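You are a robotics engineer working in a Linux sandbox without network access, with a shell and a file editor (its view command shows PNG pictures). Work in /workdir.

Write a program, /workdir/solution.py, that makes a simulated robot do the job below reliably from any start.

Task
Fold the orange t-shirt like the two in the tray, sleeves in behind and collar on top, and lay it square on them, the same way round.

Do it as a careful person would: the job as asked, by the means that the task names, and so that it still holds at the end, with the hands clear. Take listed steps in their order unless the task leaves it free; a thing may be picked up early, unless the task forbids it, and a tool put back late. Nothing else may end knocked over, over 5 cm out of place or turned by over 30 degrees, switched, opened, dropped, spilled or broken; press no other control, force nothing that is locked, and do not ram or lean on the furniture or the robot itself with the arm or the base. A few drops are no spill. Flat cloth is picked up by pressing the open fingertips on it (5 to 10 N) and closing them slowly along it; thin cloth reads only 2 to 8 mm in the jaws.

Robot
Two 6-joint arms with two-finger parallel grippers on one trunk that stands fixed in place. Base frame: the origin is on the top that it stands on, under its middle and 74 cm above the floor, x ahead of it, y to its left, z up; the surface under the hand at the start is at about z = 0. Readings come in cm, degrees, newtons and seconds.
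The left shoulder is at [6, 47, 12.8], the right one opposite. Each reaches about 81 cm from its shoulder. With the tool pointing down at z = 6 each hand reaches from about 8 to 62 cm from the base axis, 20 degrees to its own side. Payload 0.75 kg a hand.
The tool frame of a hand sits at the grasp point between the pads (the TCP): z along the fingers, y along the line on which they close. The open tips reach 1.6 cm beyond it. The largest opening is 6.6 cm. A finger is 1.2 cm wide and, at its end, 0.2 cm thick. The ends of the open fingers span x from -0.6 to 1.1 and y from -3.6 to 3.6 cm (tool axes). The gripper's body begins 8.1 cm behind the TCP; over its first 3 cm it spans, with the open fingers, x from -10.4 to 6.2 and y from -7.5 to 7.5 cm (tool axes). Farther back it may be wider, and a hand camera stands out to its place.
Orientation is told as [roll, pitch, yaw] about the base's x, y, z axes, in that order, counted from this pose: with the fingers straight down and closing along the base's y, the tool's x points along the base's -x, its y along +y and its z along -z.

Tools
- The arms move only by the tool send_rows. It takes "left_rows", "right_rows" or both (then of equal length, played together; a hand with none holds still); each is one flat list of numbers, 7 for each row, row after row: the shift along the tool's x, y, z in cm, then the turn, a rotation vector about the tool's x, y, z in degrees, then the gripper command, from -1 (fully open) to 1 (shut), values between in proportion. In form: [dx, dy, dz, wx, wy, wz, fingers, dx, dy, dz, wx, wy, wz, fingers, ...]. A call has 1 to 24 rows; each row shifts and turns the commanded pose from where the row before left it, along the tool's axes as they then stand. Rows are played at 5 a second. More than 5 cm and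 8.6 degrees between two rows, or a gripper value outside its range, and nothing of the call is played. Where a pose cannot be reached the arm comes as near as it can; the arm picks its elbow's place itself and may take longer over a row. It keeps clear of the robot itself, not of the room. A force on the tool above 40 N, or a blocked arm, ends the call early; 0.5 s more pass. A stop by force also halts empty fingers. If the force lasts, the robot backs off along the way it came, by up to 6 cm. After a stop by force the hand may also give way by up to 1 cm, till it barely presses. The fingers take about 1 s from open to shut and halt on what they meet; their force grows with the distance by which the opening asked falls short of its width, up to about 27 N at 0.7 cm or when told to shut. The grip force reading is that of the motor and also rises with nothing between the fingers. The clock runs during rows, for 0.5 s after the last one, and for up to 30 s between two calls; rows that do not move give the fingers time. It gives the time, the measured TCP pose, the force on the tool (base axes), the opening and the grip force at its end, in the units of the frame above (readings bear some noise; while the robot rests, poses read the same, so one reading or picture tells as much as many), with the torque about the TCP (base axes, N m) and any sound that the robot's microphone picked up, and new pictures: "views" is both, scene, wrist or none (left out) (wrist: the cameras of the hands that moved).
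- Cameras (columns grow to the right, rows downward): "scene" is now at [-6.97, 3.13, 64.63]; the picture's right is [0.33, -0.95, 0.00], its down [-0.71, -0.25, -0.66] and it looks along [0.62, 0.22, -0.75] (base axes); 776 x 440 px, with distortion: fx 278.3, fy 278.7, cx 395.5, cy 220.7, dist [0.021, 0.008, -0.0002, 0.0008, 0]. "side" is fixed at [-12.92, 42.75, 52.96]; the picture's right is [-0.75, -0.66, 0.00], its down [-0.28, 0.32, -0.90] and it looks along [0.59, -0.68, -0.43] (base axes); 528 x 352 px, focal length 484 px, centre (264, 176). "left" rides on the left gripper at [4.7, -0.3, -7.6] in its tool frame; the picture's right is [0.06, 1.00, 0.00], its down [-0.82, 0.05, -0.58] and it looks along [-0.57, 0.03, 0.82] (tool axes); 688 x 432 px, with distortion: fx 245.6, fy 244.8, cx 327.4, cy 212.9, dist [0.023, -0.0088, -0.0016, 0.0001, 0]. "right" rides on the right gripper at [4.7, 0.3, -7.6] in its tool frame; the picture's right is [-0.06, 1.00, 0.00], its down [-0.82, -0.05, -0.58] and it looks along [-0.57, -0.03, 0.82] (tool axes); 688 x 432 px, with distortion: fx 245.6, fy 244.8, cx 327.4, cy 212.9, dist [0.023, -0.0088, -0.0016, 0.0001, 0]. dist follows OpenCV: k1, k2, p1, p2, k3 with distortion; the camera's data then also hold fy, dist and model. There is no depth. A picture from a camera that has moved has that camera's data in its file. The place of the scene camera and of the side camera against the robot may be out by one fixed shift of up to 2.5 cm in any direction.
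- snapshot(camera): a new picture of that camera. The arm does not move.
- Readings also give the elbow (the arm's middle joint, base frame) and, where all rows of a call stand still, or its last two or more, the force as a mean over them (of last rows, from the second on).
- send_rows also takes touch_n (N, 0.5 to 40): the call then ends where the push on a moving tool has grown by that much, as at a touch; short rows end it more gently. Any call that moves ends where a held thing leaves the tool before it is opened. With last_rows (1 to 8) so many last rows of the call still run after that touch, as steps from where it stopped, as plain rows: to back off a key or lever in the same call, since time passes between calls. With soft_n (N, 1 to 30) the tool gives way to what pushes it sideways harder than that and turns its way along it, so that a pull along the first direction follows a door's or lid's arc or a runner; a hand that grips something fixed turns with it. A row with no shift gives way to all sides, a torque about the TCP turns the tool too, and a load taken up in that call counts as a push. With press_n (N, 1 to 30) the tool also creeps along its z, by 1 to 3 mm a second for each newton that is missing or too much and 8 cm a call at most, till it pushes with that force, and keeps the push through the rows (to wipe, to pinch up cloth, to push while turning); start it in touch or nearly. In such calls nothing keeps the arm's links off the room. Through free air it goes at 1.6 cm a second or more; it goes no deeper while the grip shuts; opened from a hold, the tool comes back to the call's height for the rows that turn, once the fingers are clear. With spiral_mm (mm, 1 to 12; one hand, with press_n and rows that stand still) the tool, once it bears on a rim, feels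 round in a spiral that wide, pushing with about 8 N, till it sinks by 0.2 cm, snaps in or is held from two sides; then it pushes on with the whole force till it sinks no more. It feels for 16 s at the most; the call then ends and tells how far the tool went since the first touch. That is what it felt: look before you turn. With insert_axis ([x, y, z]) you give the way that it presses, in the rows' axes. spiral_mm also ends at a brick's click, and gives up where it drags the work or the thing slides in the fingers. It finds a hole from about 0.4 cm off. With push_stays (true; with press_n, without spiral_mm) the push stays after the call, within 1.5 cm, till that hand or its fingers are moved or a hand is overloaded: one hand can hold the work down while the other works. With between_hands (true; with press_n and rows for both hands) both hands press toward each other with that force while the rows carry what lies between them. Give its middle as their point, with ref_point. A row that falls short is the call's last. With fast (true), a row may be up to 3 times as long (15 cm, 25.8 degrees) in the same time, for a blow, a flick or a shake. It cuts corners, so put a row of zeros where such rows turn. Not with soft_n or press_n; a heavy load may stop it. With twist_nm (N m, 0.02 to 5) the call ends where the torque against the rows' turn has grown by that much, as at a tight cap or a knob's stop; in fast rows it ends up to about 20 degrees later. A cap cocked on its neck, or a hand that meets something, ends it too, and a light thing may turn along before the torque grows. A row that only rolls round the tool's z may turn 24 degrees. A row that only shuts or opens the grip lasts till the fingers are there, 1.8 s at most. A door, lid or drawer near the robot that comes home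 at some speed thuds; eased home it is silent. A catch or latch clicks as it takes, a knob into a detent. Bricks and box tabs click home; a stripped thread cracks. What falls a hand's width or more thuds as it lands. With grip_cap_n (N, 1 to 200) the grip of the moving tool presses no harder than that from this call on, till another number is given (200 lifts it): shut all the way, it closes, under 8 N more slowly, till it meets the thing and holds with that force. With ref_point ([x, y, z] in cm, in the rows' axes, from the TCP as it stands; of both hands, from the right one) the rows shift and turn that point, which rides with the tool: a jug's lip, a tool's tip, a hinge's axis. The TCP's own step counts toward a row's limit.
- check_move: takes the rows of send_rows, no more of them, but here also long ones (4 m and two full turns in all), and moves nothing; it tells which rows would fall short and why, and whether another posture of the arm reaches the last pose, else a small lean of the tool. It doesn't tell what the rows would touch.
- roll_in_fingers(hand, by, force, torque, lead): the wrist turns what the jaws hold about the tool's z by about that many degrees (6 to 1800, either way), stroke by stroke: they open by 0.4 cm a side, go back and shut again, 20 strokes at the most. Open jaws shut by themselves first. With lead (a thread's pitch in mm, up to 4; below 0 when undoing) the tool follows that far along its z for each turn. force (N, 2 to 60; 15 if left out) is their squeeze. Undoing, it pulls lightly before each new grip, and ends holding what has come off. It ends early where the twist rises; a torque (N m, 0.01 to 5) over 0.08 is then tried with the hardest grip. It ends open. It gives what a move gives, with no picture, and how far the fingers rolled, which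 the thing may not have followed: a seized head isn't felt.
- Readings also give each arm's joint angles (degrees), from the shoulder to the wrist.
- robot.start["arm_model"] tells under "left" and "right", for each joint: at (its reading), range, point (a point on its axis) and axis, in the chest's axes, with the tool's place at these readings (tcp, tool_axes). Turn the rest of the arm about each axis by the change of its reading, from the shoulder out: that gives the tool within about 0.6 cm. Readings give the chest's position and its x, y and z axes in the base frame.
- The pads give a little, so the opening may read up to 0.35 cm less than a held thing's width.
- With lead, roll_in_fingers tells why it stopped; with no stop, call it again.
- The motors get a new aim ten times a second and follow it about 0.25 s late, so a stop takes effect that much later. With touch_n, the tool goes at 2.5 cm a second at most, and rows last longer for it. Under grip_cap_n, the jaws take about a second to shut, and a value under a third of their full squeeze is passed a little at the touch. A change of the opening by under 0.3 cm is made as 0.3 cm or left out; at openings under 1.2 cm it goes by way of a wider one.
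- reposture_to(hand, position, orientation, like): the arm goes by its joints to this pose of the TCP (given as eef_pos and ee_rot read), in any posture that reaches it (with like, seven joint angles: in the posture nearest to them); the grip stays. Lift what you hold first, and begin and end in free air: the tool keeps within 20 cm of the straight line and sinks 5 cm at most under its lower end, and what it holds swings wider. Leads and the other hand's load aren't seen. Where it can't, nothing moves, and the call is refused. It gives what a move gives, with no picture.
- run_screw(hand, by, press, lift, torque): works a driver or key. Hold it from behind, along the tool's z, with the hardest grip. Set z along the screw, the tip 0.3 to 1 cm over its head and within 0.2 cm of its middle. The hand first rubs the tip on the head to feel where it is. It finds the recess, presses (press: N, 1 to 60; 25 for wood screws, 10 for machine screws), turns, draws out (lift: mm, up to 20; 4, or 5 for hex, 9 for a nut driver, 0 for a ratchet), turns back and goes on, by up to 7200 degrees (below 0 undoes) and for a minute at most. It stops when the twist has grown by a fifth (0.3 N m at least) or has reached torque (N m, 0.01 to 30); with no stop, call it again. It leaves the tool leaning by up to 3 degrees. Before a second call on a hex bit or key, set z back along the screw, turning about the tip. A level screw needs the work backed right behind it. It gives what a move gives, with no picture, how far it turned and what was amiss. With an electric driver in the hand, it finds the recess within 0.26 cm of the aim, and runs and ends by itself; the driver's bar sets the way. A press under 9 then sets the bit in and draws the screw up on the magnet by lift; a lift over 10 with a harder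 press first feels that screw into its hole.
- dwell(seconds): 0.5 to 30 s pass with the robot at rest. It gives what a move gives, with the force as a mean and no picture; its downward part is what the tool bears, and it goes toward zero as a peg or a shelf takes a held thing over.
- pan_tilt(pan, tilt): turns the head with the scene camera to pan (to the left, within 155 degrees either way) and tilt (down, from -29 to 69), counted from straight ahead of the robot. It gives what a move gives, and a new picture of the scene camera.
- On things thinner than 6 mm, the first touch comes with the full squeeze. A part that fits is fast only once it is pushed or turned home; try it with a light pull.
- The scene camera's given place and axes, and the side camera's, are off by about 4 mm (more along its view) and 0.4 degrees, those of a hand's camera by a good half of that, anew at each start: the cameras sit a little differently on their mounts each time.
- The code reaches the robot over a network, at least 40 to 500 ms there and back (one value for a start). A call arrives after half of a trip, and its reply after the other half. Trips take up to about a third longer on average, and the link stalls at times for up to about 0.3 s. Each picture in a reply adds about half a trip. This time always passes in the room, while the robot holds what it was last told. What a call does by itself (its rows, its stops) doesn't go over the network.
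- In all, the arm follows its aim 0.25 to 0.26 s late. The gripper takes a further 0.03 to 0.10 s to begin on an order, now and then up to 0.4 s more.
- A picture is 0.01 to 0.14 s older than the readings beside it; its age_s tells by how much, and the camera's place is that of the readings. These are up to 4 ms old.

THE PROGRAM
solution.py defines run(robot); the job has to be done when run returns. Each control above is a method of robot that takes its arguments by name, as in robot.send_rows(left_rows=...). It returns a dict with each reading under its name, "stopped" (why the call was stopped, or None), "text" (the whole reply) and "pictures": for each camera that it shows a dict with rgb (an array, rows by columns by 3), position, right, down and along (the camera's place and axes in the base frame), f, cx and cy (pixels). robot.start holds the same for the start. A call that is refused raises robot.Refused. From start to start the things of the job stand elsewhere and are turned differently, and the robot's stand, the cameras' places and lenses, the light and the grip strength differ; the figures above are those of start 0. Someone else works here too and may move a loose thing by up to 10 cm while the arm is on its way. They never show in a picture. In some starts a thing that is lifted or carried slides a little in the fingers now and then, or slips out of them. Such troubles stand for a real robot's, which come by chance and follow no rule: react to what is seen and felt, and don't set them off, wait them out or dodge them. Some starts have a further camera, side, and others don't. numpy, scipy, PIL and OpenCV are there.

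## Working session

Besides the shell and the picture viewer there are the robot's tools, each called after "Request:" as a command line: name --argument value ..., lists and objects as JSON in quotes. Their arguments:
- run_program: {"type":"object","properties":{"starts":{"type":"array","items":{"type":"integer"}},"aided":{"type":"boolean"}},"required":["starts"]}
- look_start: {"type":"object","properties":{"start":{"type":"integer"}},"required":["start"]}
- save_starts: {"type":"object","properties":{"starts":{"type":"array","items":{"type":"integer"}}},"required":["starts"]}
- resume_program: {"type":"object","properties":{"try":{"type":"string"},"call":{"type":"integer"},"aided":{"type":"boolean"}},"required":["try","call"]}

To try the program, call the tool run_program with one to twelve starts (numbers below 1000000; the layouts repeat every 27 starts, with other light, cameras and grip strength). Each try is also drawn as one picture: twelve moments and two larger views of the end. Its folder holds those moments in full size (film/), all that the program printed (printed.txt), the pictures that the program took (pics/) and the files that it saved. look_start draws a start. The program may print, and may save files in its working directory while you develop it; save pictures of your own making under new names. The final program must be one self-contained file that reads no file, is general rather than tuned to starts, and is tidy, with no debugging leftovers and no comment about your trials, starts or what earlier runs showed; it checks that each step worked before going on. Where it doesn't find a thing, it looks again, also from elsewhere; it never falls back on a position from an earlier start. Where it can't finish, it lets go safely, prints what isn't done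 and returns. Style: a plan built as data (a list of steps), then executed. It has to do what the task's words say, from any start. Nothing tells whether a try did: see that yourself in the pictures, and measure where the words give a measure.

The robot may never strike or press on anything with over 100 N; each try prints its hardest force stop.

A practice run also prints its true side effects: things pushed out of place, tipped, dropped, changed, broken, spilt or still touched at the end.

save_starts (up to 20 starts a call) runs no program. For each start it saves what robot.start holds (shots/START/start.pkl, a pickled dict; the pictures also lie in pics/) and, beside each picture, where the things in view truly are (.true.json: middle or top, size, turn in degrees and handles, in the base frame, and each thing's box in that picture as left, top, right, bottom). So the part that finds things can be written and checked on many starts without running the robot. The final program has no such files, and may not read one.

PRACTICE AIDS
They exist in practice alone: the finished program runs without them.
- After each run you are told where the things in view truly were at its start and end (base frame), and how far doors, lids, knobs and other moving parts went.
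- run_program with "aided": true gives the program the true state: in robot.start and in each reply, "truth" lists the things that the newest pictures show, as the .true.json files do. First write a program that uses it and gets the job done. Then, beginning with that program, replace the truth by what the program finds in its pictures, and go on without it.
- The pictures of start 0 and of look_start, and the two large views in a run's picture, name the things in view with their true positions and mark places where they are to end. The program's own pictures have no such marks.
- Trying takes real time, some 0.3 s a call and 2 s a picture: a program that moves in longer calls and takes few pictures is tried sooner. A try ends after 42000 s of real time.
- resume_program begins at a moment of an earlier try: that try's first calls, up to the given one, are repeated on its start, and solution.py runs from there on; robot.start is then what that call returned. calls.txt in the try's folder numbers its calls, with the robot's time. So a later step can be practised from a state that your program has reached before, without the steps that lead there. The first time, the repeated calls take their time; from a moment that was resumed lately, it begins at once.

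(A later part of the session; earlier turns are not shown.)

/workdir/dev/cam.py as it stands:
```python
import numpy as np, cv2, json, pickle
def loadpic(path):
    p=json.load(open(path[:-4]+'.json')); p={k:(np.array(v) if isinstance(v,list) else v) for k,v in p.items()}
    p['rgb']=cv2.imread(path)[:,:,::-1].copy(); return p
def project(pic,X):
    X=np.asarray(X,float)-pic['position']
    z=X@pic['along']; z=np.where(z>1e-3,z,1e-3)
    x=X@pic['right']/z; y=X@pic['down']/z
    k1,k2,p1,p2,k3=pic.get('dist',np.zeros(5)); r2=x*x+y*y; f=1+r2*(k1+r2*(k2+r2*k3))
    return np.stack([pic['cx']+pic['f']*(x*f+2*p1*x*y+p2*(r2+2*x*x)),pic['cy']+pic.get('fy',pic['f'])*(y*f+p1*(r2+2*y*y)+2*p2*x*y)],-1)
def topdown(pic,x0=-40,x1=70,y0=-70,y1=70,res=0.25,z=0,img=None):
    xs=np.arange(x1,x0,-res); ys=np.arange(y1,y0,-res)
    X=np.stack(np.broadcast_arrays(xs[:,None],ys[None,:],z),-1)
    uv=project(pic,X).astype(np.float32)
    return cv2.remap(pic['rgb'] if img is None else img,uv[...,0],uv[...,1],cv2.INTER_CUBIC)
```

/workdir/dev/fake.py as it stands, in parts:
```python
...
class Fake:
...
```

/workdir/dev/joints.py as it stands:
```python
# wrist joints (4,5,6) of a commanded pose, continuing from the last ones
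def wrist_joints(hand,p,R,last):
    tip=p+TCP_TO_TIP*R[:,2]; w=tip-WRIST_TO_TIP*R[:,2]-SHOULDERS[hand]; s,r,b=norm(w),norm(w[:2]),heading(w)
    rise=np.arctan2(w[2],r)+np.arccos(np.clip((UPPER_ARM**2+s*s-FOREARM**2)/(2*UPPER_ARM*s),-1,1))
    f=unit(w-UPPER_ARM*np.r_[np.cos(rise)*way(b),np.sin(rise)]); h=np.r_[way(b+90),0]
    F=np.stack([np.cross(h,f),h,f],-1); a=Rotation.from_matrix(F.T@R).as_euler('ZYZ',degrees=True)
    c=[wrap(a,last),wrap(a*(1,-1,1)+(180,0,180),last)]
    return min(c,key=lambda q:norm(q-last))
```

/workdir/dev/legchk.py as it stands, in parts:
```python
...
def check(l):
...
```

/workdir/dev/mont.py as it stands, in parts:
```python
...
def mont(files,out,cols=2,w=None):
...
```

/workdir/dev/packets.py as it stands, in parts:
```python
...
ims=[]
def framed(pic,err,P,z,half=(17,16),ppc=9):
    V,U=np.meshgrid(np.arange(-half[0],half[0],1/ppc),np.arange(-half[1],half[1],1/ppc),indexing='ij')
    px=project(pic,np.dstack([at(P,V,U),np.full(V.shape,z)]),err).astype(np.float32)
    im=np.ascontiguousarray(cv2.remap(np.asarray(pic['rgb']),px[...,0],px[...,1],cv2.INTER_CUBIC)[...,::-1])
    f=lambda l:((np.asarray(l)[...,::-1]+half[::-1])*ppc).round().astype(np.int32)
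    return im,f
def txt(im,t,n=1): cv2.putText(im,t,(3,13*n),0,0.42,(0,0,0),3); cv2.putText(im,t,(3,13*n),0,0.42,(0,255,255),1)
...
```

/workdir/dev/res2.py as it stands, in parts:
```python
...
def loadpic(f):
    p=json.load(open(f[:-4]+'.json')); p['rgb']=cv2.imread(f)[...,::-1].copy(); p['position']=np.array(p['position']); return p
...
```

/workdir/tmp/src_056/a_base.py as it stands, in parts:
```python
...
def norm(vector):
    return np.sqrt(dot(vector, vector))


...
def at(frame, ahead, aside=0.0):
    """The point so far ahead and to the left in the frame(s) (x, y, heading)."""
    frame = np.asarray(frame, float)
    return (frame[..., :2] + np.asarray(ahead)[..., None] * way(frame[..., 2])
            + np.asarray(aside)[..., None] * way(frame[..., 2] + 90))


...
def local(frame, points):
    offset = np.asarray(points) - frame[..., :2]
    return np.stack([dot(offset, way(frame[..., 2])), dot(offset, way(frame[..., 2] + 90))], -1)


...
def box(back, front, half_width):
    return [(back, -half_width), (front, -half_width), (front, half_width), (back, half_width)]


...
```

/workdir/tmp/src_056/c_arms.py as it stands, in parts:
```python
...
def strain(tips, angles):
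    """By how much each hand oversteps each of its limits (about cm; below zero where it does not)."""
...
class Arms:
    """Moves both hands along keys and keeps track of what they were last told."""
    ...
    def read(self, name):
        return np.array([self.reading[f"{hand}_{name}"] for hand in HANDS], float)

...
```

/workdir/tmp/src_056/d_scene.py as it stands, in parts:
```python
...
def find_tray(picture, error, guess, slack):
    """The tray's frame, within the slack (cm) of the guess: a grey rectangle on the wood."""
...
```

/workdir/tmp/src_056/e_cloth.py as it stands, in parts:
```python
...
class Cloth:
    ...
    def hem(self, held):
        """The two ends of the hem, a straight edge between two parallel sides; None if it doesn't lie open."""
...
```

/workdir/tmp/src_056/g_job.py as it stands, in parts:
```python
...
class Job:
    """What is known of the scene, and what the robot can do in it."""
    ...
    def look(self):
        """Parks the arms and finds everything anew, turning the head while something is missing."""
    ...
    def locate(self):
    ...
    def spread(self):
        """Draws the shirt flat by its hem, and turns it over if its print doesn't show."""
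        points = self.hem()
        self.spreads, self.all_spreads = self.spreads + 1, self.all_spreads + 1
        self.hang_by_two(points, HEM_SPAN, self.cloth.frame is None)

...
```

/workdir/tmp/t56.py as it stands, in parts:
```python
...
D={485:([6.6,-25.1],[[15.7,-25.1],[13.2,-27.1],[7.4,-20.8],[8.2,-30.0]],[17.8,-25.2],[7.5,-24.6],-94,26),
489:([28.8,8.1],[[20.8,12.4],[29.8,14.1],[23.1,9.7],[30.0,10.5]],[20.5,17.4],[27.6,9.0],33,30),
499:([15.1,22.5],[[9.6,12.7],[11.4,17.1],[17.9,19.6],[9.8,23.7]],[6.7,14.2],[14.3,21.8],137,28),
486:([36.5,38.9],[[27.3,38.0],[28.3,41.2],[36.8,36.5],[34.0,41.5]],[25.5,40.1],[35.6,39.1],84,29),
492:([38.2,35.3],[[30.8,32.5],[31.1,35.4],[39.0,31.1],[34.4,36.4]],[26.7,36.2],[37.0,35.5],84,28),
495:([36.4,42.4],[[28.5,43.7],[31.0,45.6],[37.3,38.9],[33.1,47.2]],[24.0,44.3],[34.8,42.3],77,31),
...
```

View /workdir/tmp/end56.png

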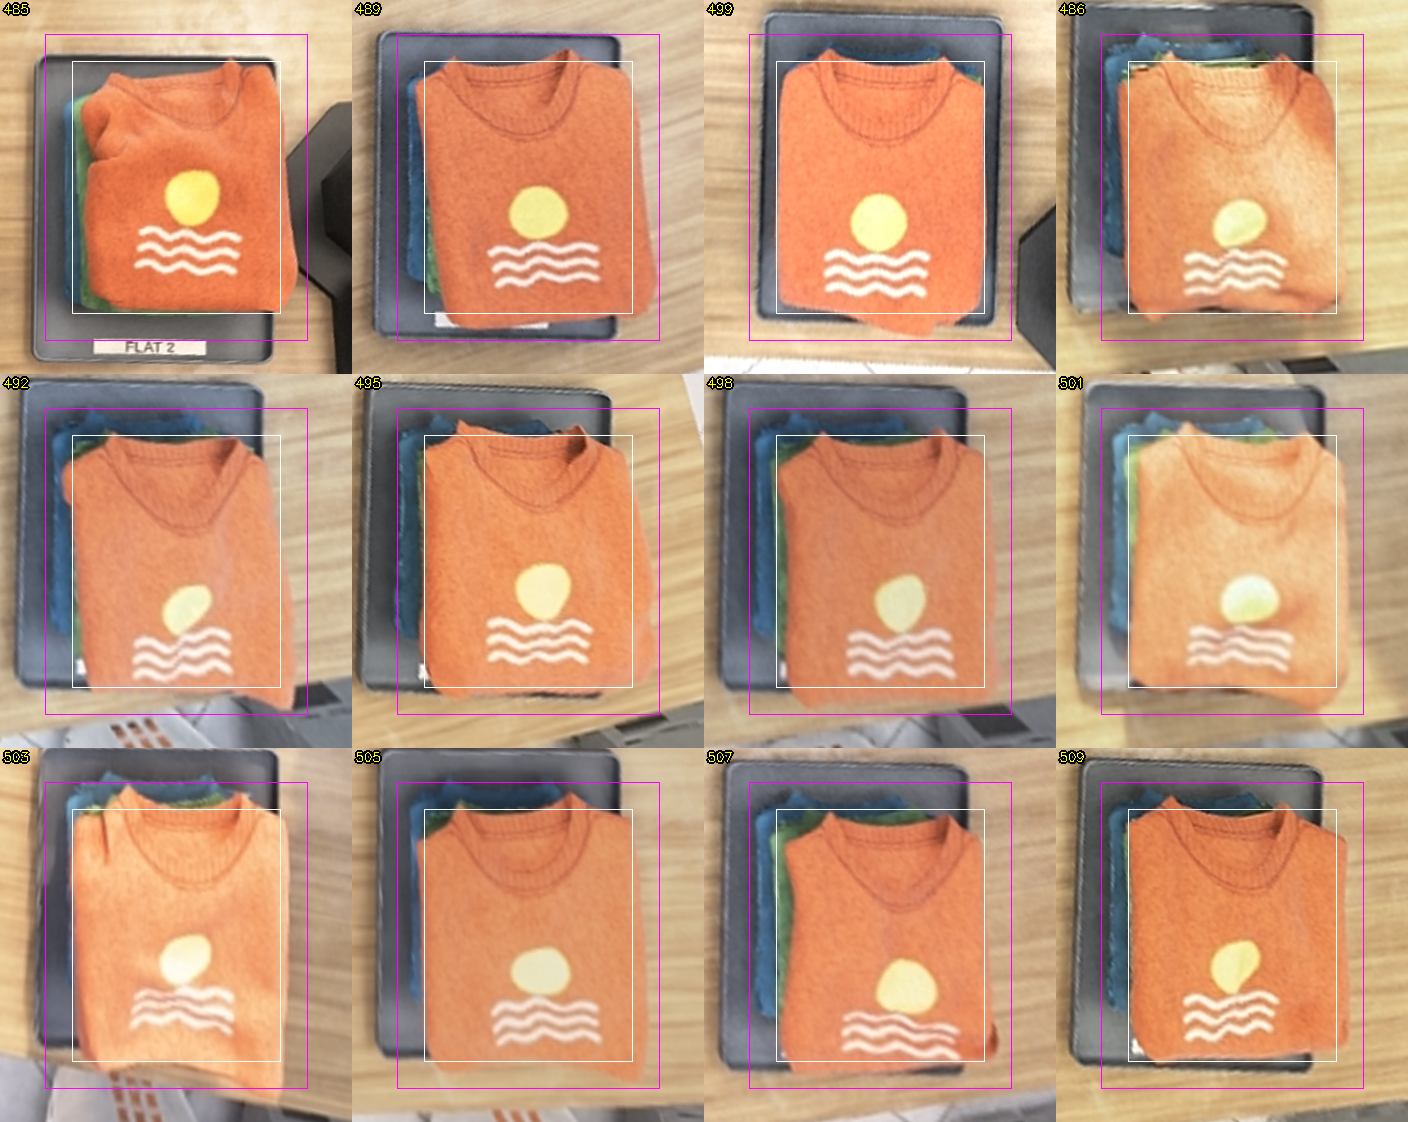

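```bash
cd /workdir && ls runs/056_start503/pics | grep png | tr '\n' ' '; echo; ls runs/056_start499/pics | grep png | tail -12 | tr '\n' ' '; grep -n "def framed" -A12 dev/packets.py; cat > tmp/tri.py <<'E'
__name__='x'
exec(open('/workdir/dev/packets.py').read())
src=open('/workdir/tmp/t56.py').read().split('for s,')[0]; exec(src)
num=lambda f:int(os.path.basename(f).split('_')[0]); ims=[]; keep={}
for s,near_no in ((503,71),(499,162)):
    m_,c_,n_,g_,y_,o_=D[s]
    fs=sorted(glob.glob(f'/workdir/runs/056_start{s}/pics/*_scene.png'),key=num)[1:]
    job=Job.__new__(Job); job.tray=job.home=job.pile_in_tray=job.error=job.cloth=None; job.surveyed=job.tray_taken=False
    for f in fs:
        job.picture=loadpic(f)
        if job.locate(): break
    job.tray_taken=True; nums=[num(f) for f in fs]
    for f in fs:
        if num(f)+1 not in nums and num(f)+2 not in nums: continue
        job.picture=loadpic(f); job.locate()
        if num(f)==near_no: break
    pic=loadpic(fs[-1]); P=np.r_[g_,y_-90.]; tray=find_tray(pic,job.error,P,3.2)
    rel=np.r_[local(tray,P[:2]),P[2]-tray[2]]; Pn=np.r_[at(job.tray,*rel[:2]),job.tray[2]+rel[2]]
    print(s,'tray end',tray.round(1),'near',job.tray.round(1),'rel',rel.round(1),'prog rel',job.pile_in_tray.round(1))
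    for p,F in ((job.picture,Pn),(pic,P)):
        cam=np.array(p['position'])+job.error[:3]; print('  camera in pile frame',local(F,cam[:2]).round(1),cam[2].round(1))
        im,g=framed(p,job.error,F,5.7,ppc=20); cv2.polylines(im,[g(box(-11.45,11.45,9.45))],True,(255,255,255),1); txt(im,f'{s}'); ims.append(im); print('  ',im.shape,g([(0,0),(10,0),(0,10)]).tolist())
mont(ims,'/workdir/tmp/tri.png',2)
E
python3 tmp/tri.py
```

```text
000_left.png 000_right.png 000_scene.png 000_side.png 002_scene.png 003_scene.png 013_scene.png 014_scene.png 024_scene.png 025_scene.png 035_scene.png 036_scene.png 044_scene.png 045_scene.png 055_scene.png 061_scene.png 071_scene.png 072_scene.png 080_scene.png 
108_scene.png 117_scene.png 118_scene.png 126_scene.png 127_scene.png 138_scene.png 139_scene.png 148_scene.png 153_scene.png 162_scene.png 163_scene.png 171_scene.png 4:def framed(pic,err,P,z,half=(17,16),ppc=9):
5-    V,U=np.meshgrid(np.arange(-half[0],half[0],1/ppc),np.arange(-half[1],half[1],1/ppc),indexing='ij')
6-    px=project(pic,np.dstack([at(P,V,U),np.full(V.shape,z)]),err).astype(np.float32)
7-    im=np.ascontiguousarray(cv2.remap(np.asarray(pic['rgb']),px[...,0],px[...,1],cv2.INTER_CUBIC)[...,::-1])
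8-    f=lambda l:((np.asarray(l)[...,::-1]+half[::-1])*ppc).round().astype(np.int32)
9-    return im,f
10-def txt(im,t,n=1): cv2.putText(im,t,(3,13*n),0,0.42,(0,0,0),3); cv2.putText(im,t,(3,13*n),0,0.42,(0,255,255),1)
11-if __name__=='__main__':
12-  for st in states(sys.argv[1],sys.argv[2:]):
13-    if not st.get('on_pile') or st['act']=='open_out': continue
14-    t=st['truth']; g=t.get('folded green t-shirt')
15-    P=np.r_[g['centre'][:2],g['yaw']-90] if g else np.r_[at(st['tray'],*st['pile_in_tray'][:2]),st['tray'][2]+st['pile_in_tray'][2]]
16-    im,f=framed(loadpic(st['f']),st['error'],P,5.9)
503 tray end [38.9 29.8 12.1] near [35.  21.4 65. ] rel [-0.4  0.4  0.9] prog rel [-0.9  0.5  1.4]
  camera in pile frame [-36.3  31.3] 62.3
   (680, 640, 3) [[320, 340], [320, 540], [520, 340]]
  camera in pile frame [-52.6 -17.8] 62.3
   (680, 640, 3) [[320, 340], [320, 540], [520, 340]]
499 tray end [14.9 22.2 45.7] near [21.9 14.4 58.1] rel [-0.7  0.2  1.3] prog rel [-0.7  0.5  1.8]
  camera in pile frame [-28.3  19.5] 62.1
   (680, 640, 3) [[320, 340], [320, 540], [520, 340]]
  camera in pile frame [-32.8   2.3] 62.1
   (680, 640, 3) [[320, 340], [320, 540], [520, 340]]
```

View /workdir/tmp/tri.png

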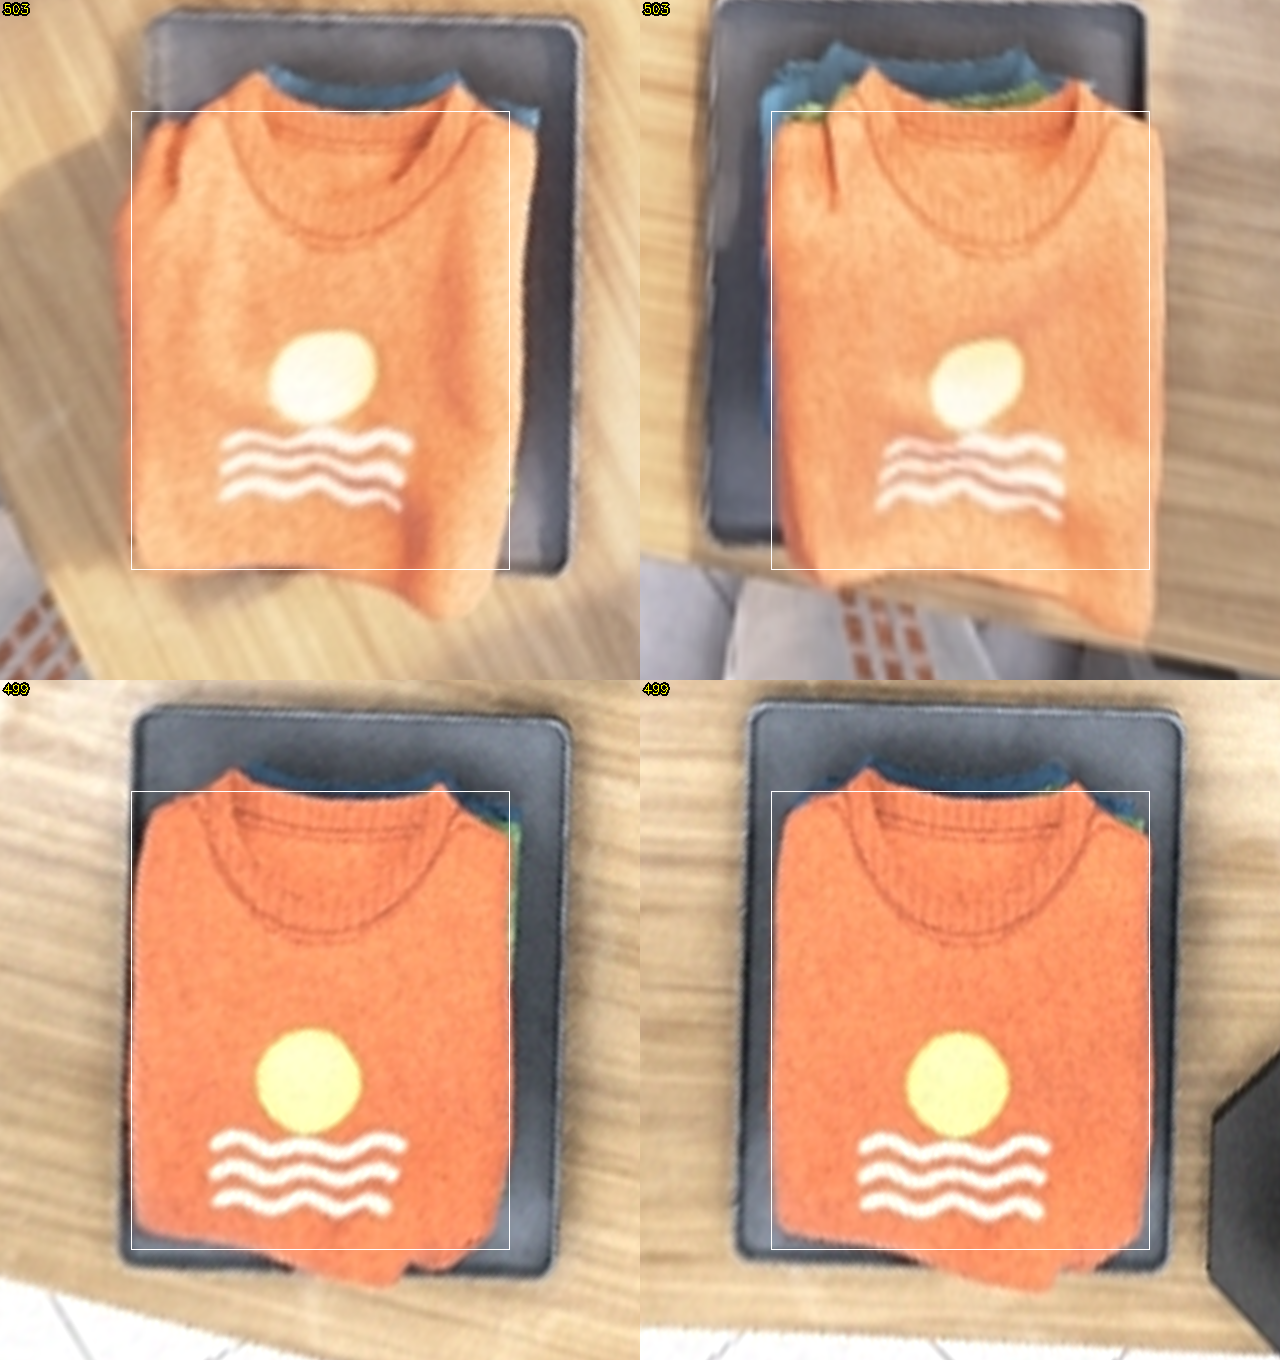

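View /workdir/runs/056_start503/film.png

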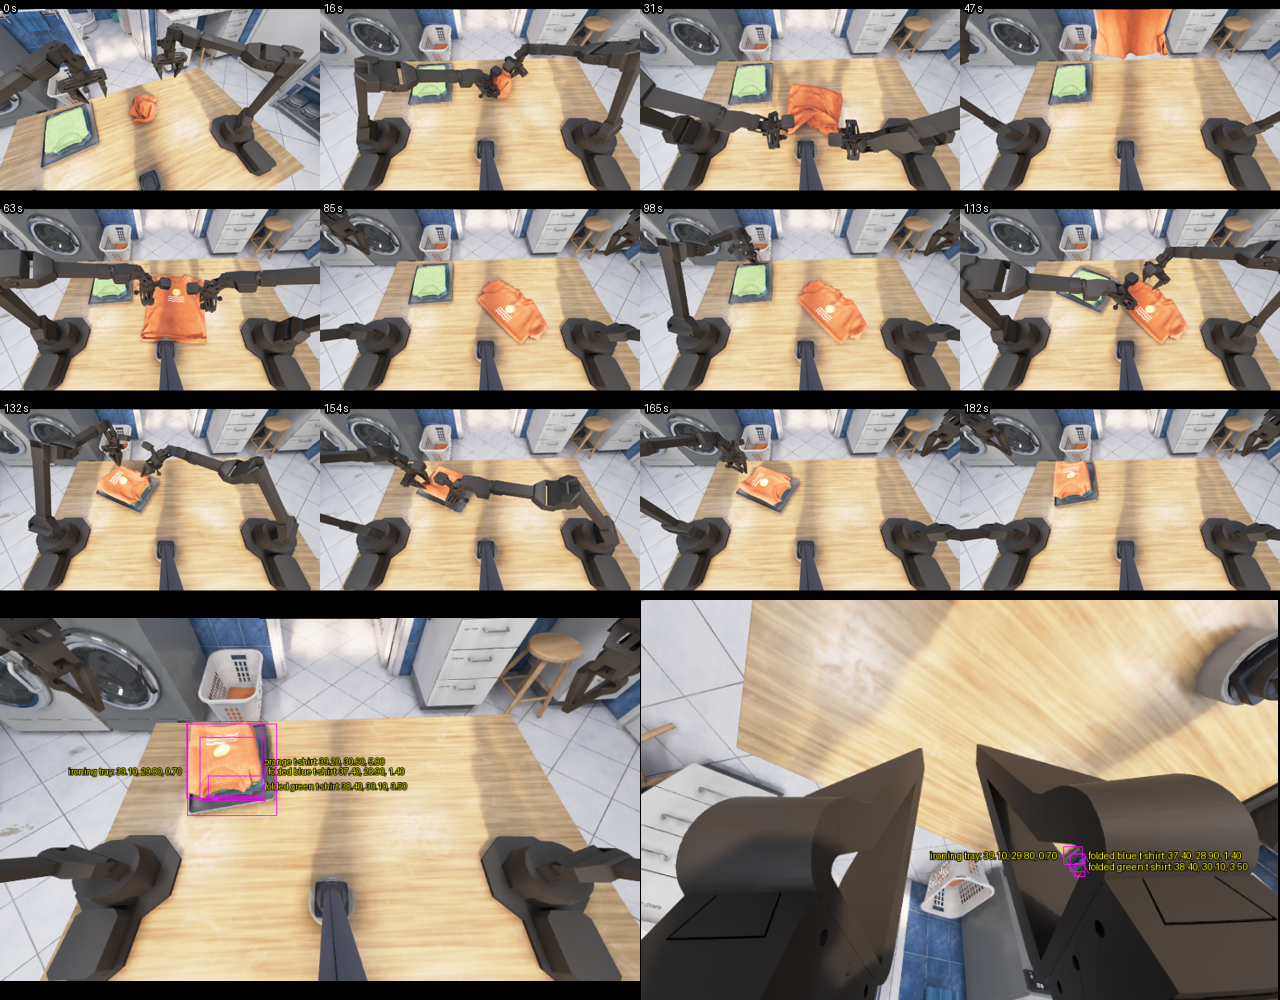

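```bash
cd /workdir && head -5 runs/056_start485/calls.txt | cut -c1-300; grep -n -i "stop\|force\|short\|reach" runs/056_start485/calls.txt | cut -c1-300 | head -20; grep -v send_rows runs/056_start485/calls.txt | cut -c1-200 | head -20; cat dev/legs.py
```

```text
1 1.6 s send_rows
2 3.1 s pan_tilt
3 8.2 s send_rows
4 9.5 s send_rows
5 11.3 s send_rows
2 3.1 s pan_tilt
11 27.4 s pan_tilt
57 146.1 s pan_tilt
560 1330.5 s pan_tilt
# usage: legs.py RUNDIR... : replays the looks of clean runs and stores every leg that is planned -> tmp/legs/*.pkl
import sys,glob,os,pickle; sys.path.insert(0,'/workdir/dev')
for f in sorted(glob.glob('/workdir/src/[a-y]_*.py')): exec(compile(open(f).read(),f,'exec'))
exec(open('/workdir/dev/joints.py').read())
from fake import Fake
from cam import loadpic
os.makedirs('/workdir/tmp/legs',exist_ok=True)
class F(Fake):
    def out(s,cam=None):
        r=Fake.out(s,cam); r['pictures']={'scene':s.pic}; r['left_gripper_width']=r['right_gripper_width']=0 if s.cur in s.nohold else .3; r['left_wrist_force']=r['right_wrist_force']=[0,0,20]; return r
_look,_leg,_attempt=Job.look,Arms.leg,attempt
def look(job):
    if not seq: raise SystemExit
    f.cur=seq.pop(0); f.pic=loadpic(f'{d}/pics/{f.cur:03d}_scene.png'); _look(job)
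def leg(a,pose,goal,trim,pace):
    legs.append(dict(id=(name,f.cur,f.act),keys=a.keys.copy(),trim0=np.array(a.trim),pose=pose.copy(),goal=goal.copy(),trim=np.array(trim),pace=pace)); return _leg(a,pose,goal,trim,pace)
def attempt(job,act,n): f.act=act.__name__; return _attempt(job,act,n)
Job.look,Arms.leg=look,leg; print=lambda *a:None
for name in sys.argv[1:]:
    d='/workdir/runs/'+name; ns=sorted(int(os.path.basename(x)[:3]) for x in glob.glob(d+'/pics/*_scene.png'))[1:]
    seq=[n for n in ns if n+1 in ns and n-1 not in ns]+ns[-1:]
    if name=='054_start458': seq=[2,15,26,37,49,59,70,105,114,126,139]
    if name=='054_start462': seq=[2,14,38,45,62,72,83,103,113,122,141,150,161,172,172]
    f=F(int(name.split('start')[1])%27,lambda s:None); f.cur=0; f.nohold={'054_start458':[126],'054_start462':[14]}.get(name,[]); legs=[]
    try: run(f)
    except SystemExit: pass
    pickle.dump(legs,open(f'/workdir/tmp/legs/{name}.pkl','wb'))
```

```bash
cd /workdir && ls runs/056_start485/pics | grep scene.png | cut -d_ -f1 | tr '\n' ' '; python3 dev/seen.py 056 485 --story --ppc 1.7 --cols 11 --box=-2,60,-50,35 && python3 -c "
from PIL import Image; print(Image.open('/workdir/tmp/m.png').size)"
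```

```text
000 002 003 014 015 027 028 037 038 049 050 059 060 070 071 083 089 095 105 106 113 114 125 126 140 141 148 149 158 159 169 170 179 180 194 195 211 212 229 230 237 238 246 247 256 257 264 265 273 274 281 286 295 296 304 305 314 315 329 330 338 339 354 355 369 370 377 379 383 385 405 406 413 414 422 423 431 432 441 442 451 452 460 461 469 470 479 480 487 488 497 498 505 506 514 515 523 524 537 538 550 555 560 565 574 575 585 (1595, 1060)
```

View /workdir/tmp/m.png

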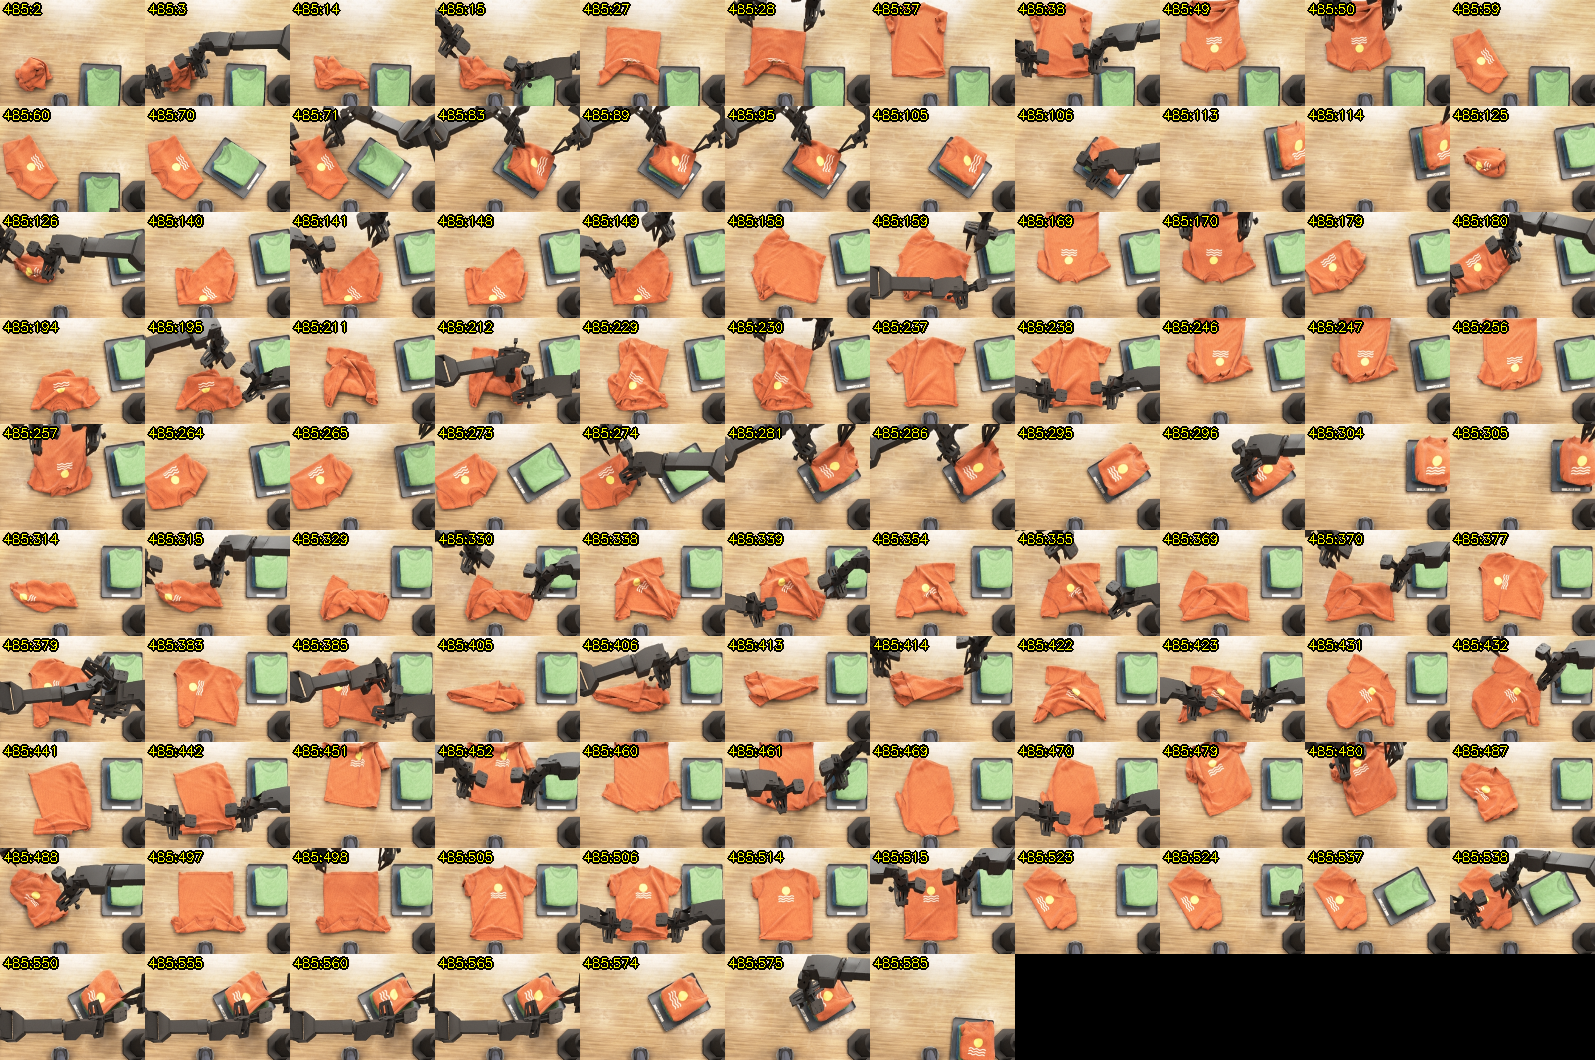

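View /workdir/runs/056_start485/pics/379_scene.png

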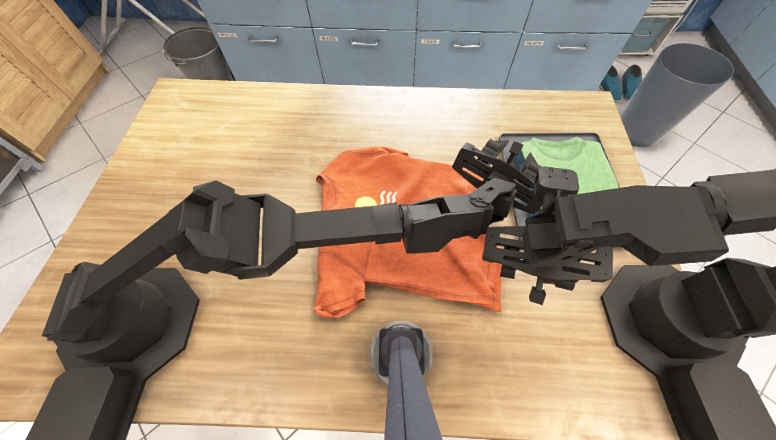

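```bash
cd /workdir && timeout 500 python3 dev/legs.py 056_start485 && cat > tmp/mt.py <<'E'
__name__='x'
exec(open('/workdir/dev/legchk.py').read())
for i,l in enumerate(pickle.load(open('/workdir/tmp/legs/056_start485.pkl','rb'))):
    if norm((l['goal']-l['keys'])[:,:3]).max()<1.5: continue
    poses,J=check(l); st=strain(poses[...,:3],poses[...,3:])
    if st[...,-1].max()>-1 or l['id'][1] in (377,383):
        print(l['id'],i,'meet',st[...,0,-1].max().round(1),'n',len(poses))
        if l['id'][1] in (377,383) and st[...,-1].max()>-1: print(np.c_[poses.reshape(len(poses),-1),st[:,0,-1]].round(1))
E
python3 tmp/mt.py
```

```text
('056_start485', 2, 'open_out') 1 meet -0.5 n 13
('056_start485', 2, 'open_out') 2 meet -0.0 n 4
('056_start485', 2, 'open_out') 3 meet -0.0 n 3
('056_start485', 2, 'open_out') 5 meet 0.0 n 5
('056_start485', 2, 'open_out') 6 meet 0.0 n 13
('056_start485', 70, 'fold_sides') 107 meet 0.0 n 3
('056_start485', 70, 'fold_sides') 108 meet 0.0 n 4
('056_start485', 70, 'fold_sides') 109 meet 0.0 n 3
('056_start485', 105, 'fold_sides') 110 meet -0.0 n 13
('056_start485', 125, 'open_out') 141 meet -0.4 n 12
('056_start485', 125, 'open_out') 142 meet -0.4 n 4
('056_start485', 125, 'open_out') 143 meet -0.4 n 3
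('056_start485', 125, 'open_out') 151 meet -0.4 n 5
('056_start485', 125, 'open_out') 152 meet -0.4 n 12
('056_start485', 211, 'spread') 244 meet 0.0 n 20
('056_start485', 211, 'spread') 245 meet 0.0 n 4
('056_start485', 211, 'spread') 246 meet -0.9 n 3
('056_start485', 211, 'spread') 254 meet -0.9 n 5
```

```bash
cd /workdir && sed -n 355,372p runs/056_start485/calls.txt; cat > tmp/mt2.py <<'E'
__name__='x'
exec(open('/workdir/dev/legchk.py').read())
sys.path.insert(0,'/workdir/dev')
from fake import Fake
from cam import loadpic
d='/workdir/runs/056_start485/pics/%03d_scene.png'
class F(Fake):
    def out(s,cam=None):
        r=Fake.out(s,cam); r['pictures']={'scene':s.pic}; r['left_gripper_width']=r['right_gripper_width']=.3; r['left_wrist_force']=r['right_wrist_force']=[0,0,20]; return r
f=F(26,lambda s:None); job=Job(f)
f.pic=loadpic(d%2); job.look(); job.tray_taken=True; job.tray=np.array([36.,-37,180])
_leg=Arms.leg; legs=[]
def leg(a,pose,goal,trim,pace):
    r=_leg(a,pose,goal,trim,pace); legs.append(np.array([pose]+r)); return r
Arms.leg=leg
for n in (377,383):
    f.pic=loadpic(d%n); job.look(); print(n,job.tray.round(1),job.hem()); legs.clear(); job.spreads=0
    job.spread(); job.spreads=0
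    for k,poses in enumerate(legs):
        st=strain(poses[...,:3],poses[...,3:])
        if st[...,-1].max()>-3 and len(poses)>2: print('leg',k); print(np.c_[poses.reshape(len(poses),-1),st[:,0,-1],st[...,:-1].max((1,2))].round(1)[-14:] if k<2 or len(poses)<14 else np.c_[poses.reshape(len(poses),-1),st[:,0,-1],st[...,:-1].max((1,2))].round(1))
    break
E
python3 tmp/mt2.py
```

```text
355 834.2 s send_rows
356 835.0 s send_rows
357 836.3 s send_rows
358 841.7 s send_rows
359 846.2 s send_rows
360 849.6 s send_rows
361 851.0 s send_rows
362 851.9 s send_rows
363 852.7 s send_rows
364 853.5 s send_rows
365 854.9 s send_rows
366 856.2 s send_rows
367 857.6 s send_rows
368 858.6 s send_rows
369 859.9 s send_rows
370 861.5 s send_rows
371 867.1 s send_rows
372 871.1 s send_rows
377 [  35.1  -36.2 -180.1] [[  9.5  -16.75]
 [ 33.75 -20.25]]
leg 0
[[  29.4   13.2   24.3 -114.9  -29.9    0.1   18.8  -29.3   24.3   19.     4.4   -0.   -19.8   -0.1]
 [  29.7   10.7   23.4 -122.4  -32.9    0.2   18.1  -28.4   23.4   17.     4.8   -0.   -16.9   -0.3]
 [  30.     8.3   22.6 -130.   -35.6    0.3   17.5  -27.5   22.6   15.     5.2   -0.   -14.5   -0.3]
 [  30.3    6.1   21.9 -137.7  -38.2    0.5   16.8  -26.6   21.9   13.2    5.6   -0.   -12.7    0. ]
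 [  30.6    3.9   21.2 -145.3  -40.8    0.7   16.2  -25.8   21.2   11.4    5.9   -0.   -11.3    0.1]
 [  30.9    1.6   20.4 -152.9  -43.6    0.8   15.6  -25.    20.4    9.6    6.3   -0.    -9.2    0.1]
 [  31.2   -0.8   19.6 -160.4  -46.7    0.8   14.9  -24.    19.6    7.6    6.7   -0.    -7.     0.1]
 [  31.6   -3.4   18.7 -167.8  -49.9    0.7   14.2  -23.1   18.7    5.5    7.2   -0.    -4.9    0.1]
 [  31.9   -6.2   17.7 -175.2  -53.3    0.6   13.4  -22.    17.7    3.2    7.6   -0.    -2.8    0. ]
 [  32.3   -9.1   16.8 -182.6  -56.5    0.5   12.6  -20.9   16.8    0.9    8.2    0.    -1.1    0. ]
 [  32.7  -12.    15.8 -190.3  -58.9    0.4   11.8  -19.9   15.8   -1.2    9.3    0.    -0.1   -0. ]
 [  33.   -14.8   14.8 -198.   -61.5    0.4   11.   -18.8   14.8   -3.4   10.3    0.     0.2   -0. ]
 [  33.4  -17.6   13.9 -205.2  -65.1    0.3   10.2  -17.7   13.9   -5.8   10.4    0.    -0.1   -0. ]
 [  33.8  -20.2   13.  -212.4  -68.8    0.3    9.5  -16.8   13.    -8.2   10.     0.    -1.4    0. ]]
leg 1
[[  33.8  -20.2   13.  -212.4  -68.8    0.3    9.5  -16.8   13.    -8.2   10.     0.    -1.4    0. ]
 [  33.8  -20.2   11.3 -216.5  -62.5    0.6    9.5  -16.8   11.3   -8.2   10.     0.    -2.1    0. ]
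 [  33.8  -20.2    9.7 -221.3  -56.9    0.9    9.5  -16.8    9.7   -8.2   10.     0.    -2.7    0.1]
 [  33.8  -20.2    8.2 -226.7  -51.7    1.2    9.5  -16.8    8.2   -8.2   10.     0.    -3.9    0.2]
 [  33.8  -20.2    6.3 -232.8  -47.5    1.6    9.5  -16.8    6.3   -8.2   10.     0.    -5.4    1. ]
 [  33.8  -20.2    3.  -238.3  -43.8    2.     9.5  -16.8    3.    -8.2   10.     0.    -5.8    0.2]]
leg 10
[[  33.8  -20.2   -0.5 -237.1  -43.5    1.9    9.5  -16.8    2.3   -8.2   10.     0.    -6.5    0.2]
 [  33.8  -19.6    1.6 -230.4  -42.1    6.5    9.6  -16.1    4.    -8.2   10.     0.    -6.     0. ]
 [  33.9  -18.9    3.8 -223.7  -40.2   11.2    9.7  -15.4    5.8   -8.2   10.     0.    -5.7   -0. ]
 [  34.   -18.2    5.9 -217.   -37.7   16.1    9.8  -14.7    7.5   -8.2   10.     0.    -5.7    0. ]
 [  34.1  -17.5    8.  -210.2  -34.3   21.1    9.9  -14.     9.3   -8.2   10.     0.    -6.     0. ]
 [  34.2  -16.8   10.2 -203.3  -30.1   26.    10.   -13.3   11.    -8.2   10.     0.    -5.2    0.1]
 [  34.3  -16.1   12.5 -195.8  -25.    30.7   10.1  -12.6   12.9   -8.2   10.     0.    -4.     0.1]
 [  34.5  -15.3   15.  -187.8  -19.1   35.    10.2  -11.8   15.    -8.2   10.     0.    -3.     0. ]]
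leg 11
[[  34.5  -15.3   15.  -187.8  -19.1   35.    10.2  -11.8   15.    -8.2   10.     0.    -3.     0. ]
 [  32.9  -13.3   17.4 -181.4  -17.3   31.7   10.3  -11.9   17.4   -1.3   11.2    3.9   -2.    -0.1]
 [  31.4  -11.3   19.8 -174.9  -15.1   29.3   10.5  -12.1   19.8    5.7   11.9    7.6   -1.4   -0.1]
 [  29.8   -9.3   22.3 -168.1  -12.4   27.6   10.6  -12.2   22.3   13.1   11.8   10.7   -1.1   -0. ]
 [  28.3   -7.3   24.7 -161.8   -7.7   26.3   10.7  -12.3   24.7   19.9   13.2   14.7   -2.     0. ]
 [  26.7   -5.3   27.1 -155.4   -1.1   24.9   10.8  -12.5   27.1   26.5   15.7   19.5   -3.8    0.1]
 [  25.6   -3.8   28.8 -148.9    6.1   22.4   10.9  -12.6   28.8   31.5   16.7   22.5   -4.9    0.4]
 [  24.9   -2.9   30.  -143.8   12.8   18.4   11.   -12.6   30.    34.7   17.2   24.3   -5.5    0.9]
 [  24.3   -2.2   30.8 -139.5   19.    13.9   11.   -12.7   30.8   37.    17.6   25.6   -6.1    1.4]
 [  23.9   -1.6   31.5 -135.5   25.     9.3   11.1  -12.7   31.5   39.2   18.    26.9   -6.9    1.4]
 [  23.4   -1.    32.2 -132.5   29.8    3.4   11.1  -12.8   32.2   41.    18.3   27.9   -7.4    1.8]
 [  23.    -0.5   32.8 -129.5   34.5   -2.4   11.1  -12.8   32.8   42.8   18.6   28.9   -8.2    1.7]
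 [  22.7   -0.    33.4 -126.6   39.    -8.    11.2  -12.8   33.4   44.6   18.9   29.9   -9.3    1.2]
 [  22.3    0.5   34.  -125.1   41.5  -15.2   11.2  -12.9   34.    46.3   19.2   30.9   -9.8    1.4]
 [  21.9    1.    34.6 -123.9   43.4  -22.7   11.2  -12.9   34.6   48.    19.5   31.8  -10.3    1.5]
 [  21.5    1.5   35.2 -122.8   45.4  -30.2   11.2  -12.9   35.2   49.7   19.8   32.8  -10.9    1.4]
 [  21.1    2.    35.8 -121.6   46.6  -37.8   11.3  -13.    35.8   51.6   20.1   33.9  -11.5    1.2]
 [  20.6    2.6   36.6 -120.4   46.3  -45.8   11.3  -13.    36.6   53.8   20.5   35.1  -11.8    1.1]
 [  20.1    3.3   37.4 -119.2   46.   -53.7   11.4  -13.    37.4   56.    20.8   36.4  -12.3    0.8]
 [  18.8    4.9   39.4 -113.7   41.9  -57.3   11.5  -13.2   39.4   61.8   21.8   39.6  -12.5    0.1]
 [  17.1    7.1   42.  -108.1   37.3  -53.3   11.6  -13.3   42.    69.3   23.1   43.9  -12.5    0. ]
 [  15.4    9.3   44.7 -103.    33.8  -51.6   11.7  -13.5   44.7   76.9   24.3   48.2  -13.3    0. ]
 [  13.7   11.5   47.3  -97.7   29.8  -55.2   11.9  -13.6   47.3   84.5   25.6   52.5  -14.2    0. ]
 [  12.    13.8   50.   -92.3   26.9  -57.1   12.   -13.8   50.    92.2   26.9   56.9  -15.5    0. ]]
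```

```bash
cd /workdir && nproc && ls tmp/legs | wc -l && (for s in 489 499 486 492 495 498 501 503 505 507 509; do echo 056_start$s; done | timeout 300 xargs -P 4 -n 1 python3 dev/legs.py); cat > tmp/mt3.py <<'E'
import sys,glob,pickle
for f in sorted(glob.glob('/workdir/src/[a-y]_*.py')): exec(compile(open(f).read(),f,'exec'))
old={}
for f in sorted(glob.glob('/workdir/tmp/src_056/[a-c]_*.py')): exec(open(f).read(),old)
def one(f):
    out=[]
    for i,l in enumerate(pickle.load(open(f,'rb'))):
        if norm((l['goal']-l['keys'])[:,:3]).max()<1.5: continue
        a=Arms.__new__(Arms); a.keys,a.trim=l['keys'],l['trim0']
        p=np.array([l['pose']]+a.leg(l['pose'],l['goal'],l['trim'],l['pace']))
        m=old['strain'](p[...,:3],p[...,3:])[:,0,-1]; d=norm(p[:,0,:3]-p[:,1,:3])
        out.append((l['id'],i,m,d))
    return out
if __name__=='__main__':
    from multiprocessing import Pool
    res=sum(Pool().map(one,sorted(glob.glob('/workdir/tmp/legs/*.pkl'))),[])
    acts={}
    for id_,i,m,d in res: acts.setdefault(id_,[]).append(np.c_[m,d])
    print(len(res),'legs',len(acts),'acts')
    for lo,hi in ((0,10),(10,14),(14,17.5),(17.5,20),(20,23),(23,99)):
        tally={}
        for id_,v in acts.items():
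            v=np.vstack(v); v=v[(v[:,1]>=lo)&(v[:,1]<hi)]
            if len(v) and v[:,0].max()>-2.5: tally.setdefault(id_[2],[]).append(v[:,0].max())
        print(lo,hi,{k:(len(v),int((np.array(v)>-1).sum()),round(max(v),1)) for k,v in tally.items()})
E
timeout 500 python3 tmp/mt3.py
```

```text
2
51
9843 legs 1280 acts
0 10 {'fold_sides': (73, 46, np.float64(0.0))}
10 14 {'fold_sides': (25, 12, np.float64(0.0)), 'open_out': (4, 4, np.float64(4.0)), 'fold_half': (2, 2, np.float64(2.9))}
14 17.5 {'fold_sides': (80, 56, np.float64(0.1)), 'open_out': (67, 67, np.float64(4.6)), 'fold_half': (2, 2, np.float64(1.0)), 'spread': (2, 1, np.float64(-0.7)), '': (1, 1, np.float64(0.0))}
17.5 20 {'open_out': (8, 5, np.float64(0.7)), 'spread': (6, 1, np.float64(-1.0)), 'fold_half': (2, 2, np.float64(0.7)), '': (1, 1, np.float64(0.1))}
20 23 {'spread': (13, 7, np.float64(0.4)), 'open_out': (8, 5, np.float64(0.1)), 'fold_half': (2, 2, np.float64(0.3)), '': (2, 1, np.float64(-0.3))}
23 99 {'open_out': (39, 15, np.float64(0.0)), 'spread': (45, 6, np.float64(0.1)), 'fold_half': (5, 1, np.float64(0.2)), '': (1, 1, np.float64(0.9))}
```

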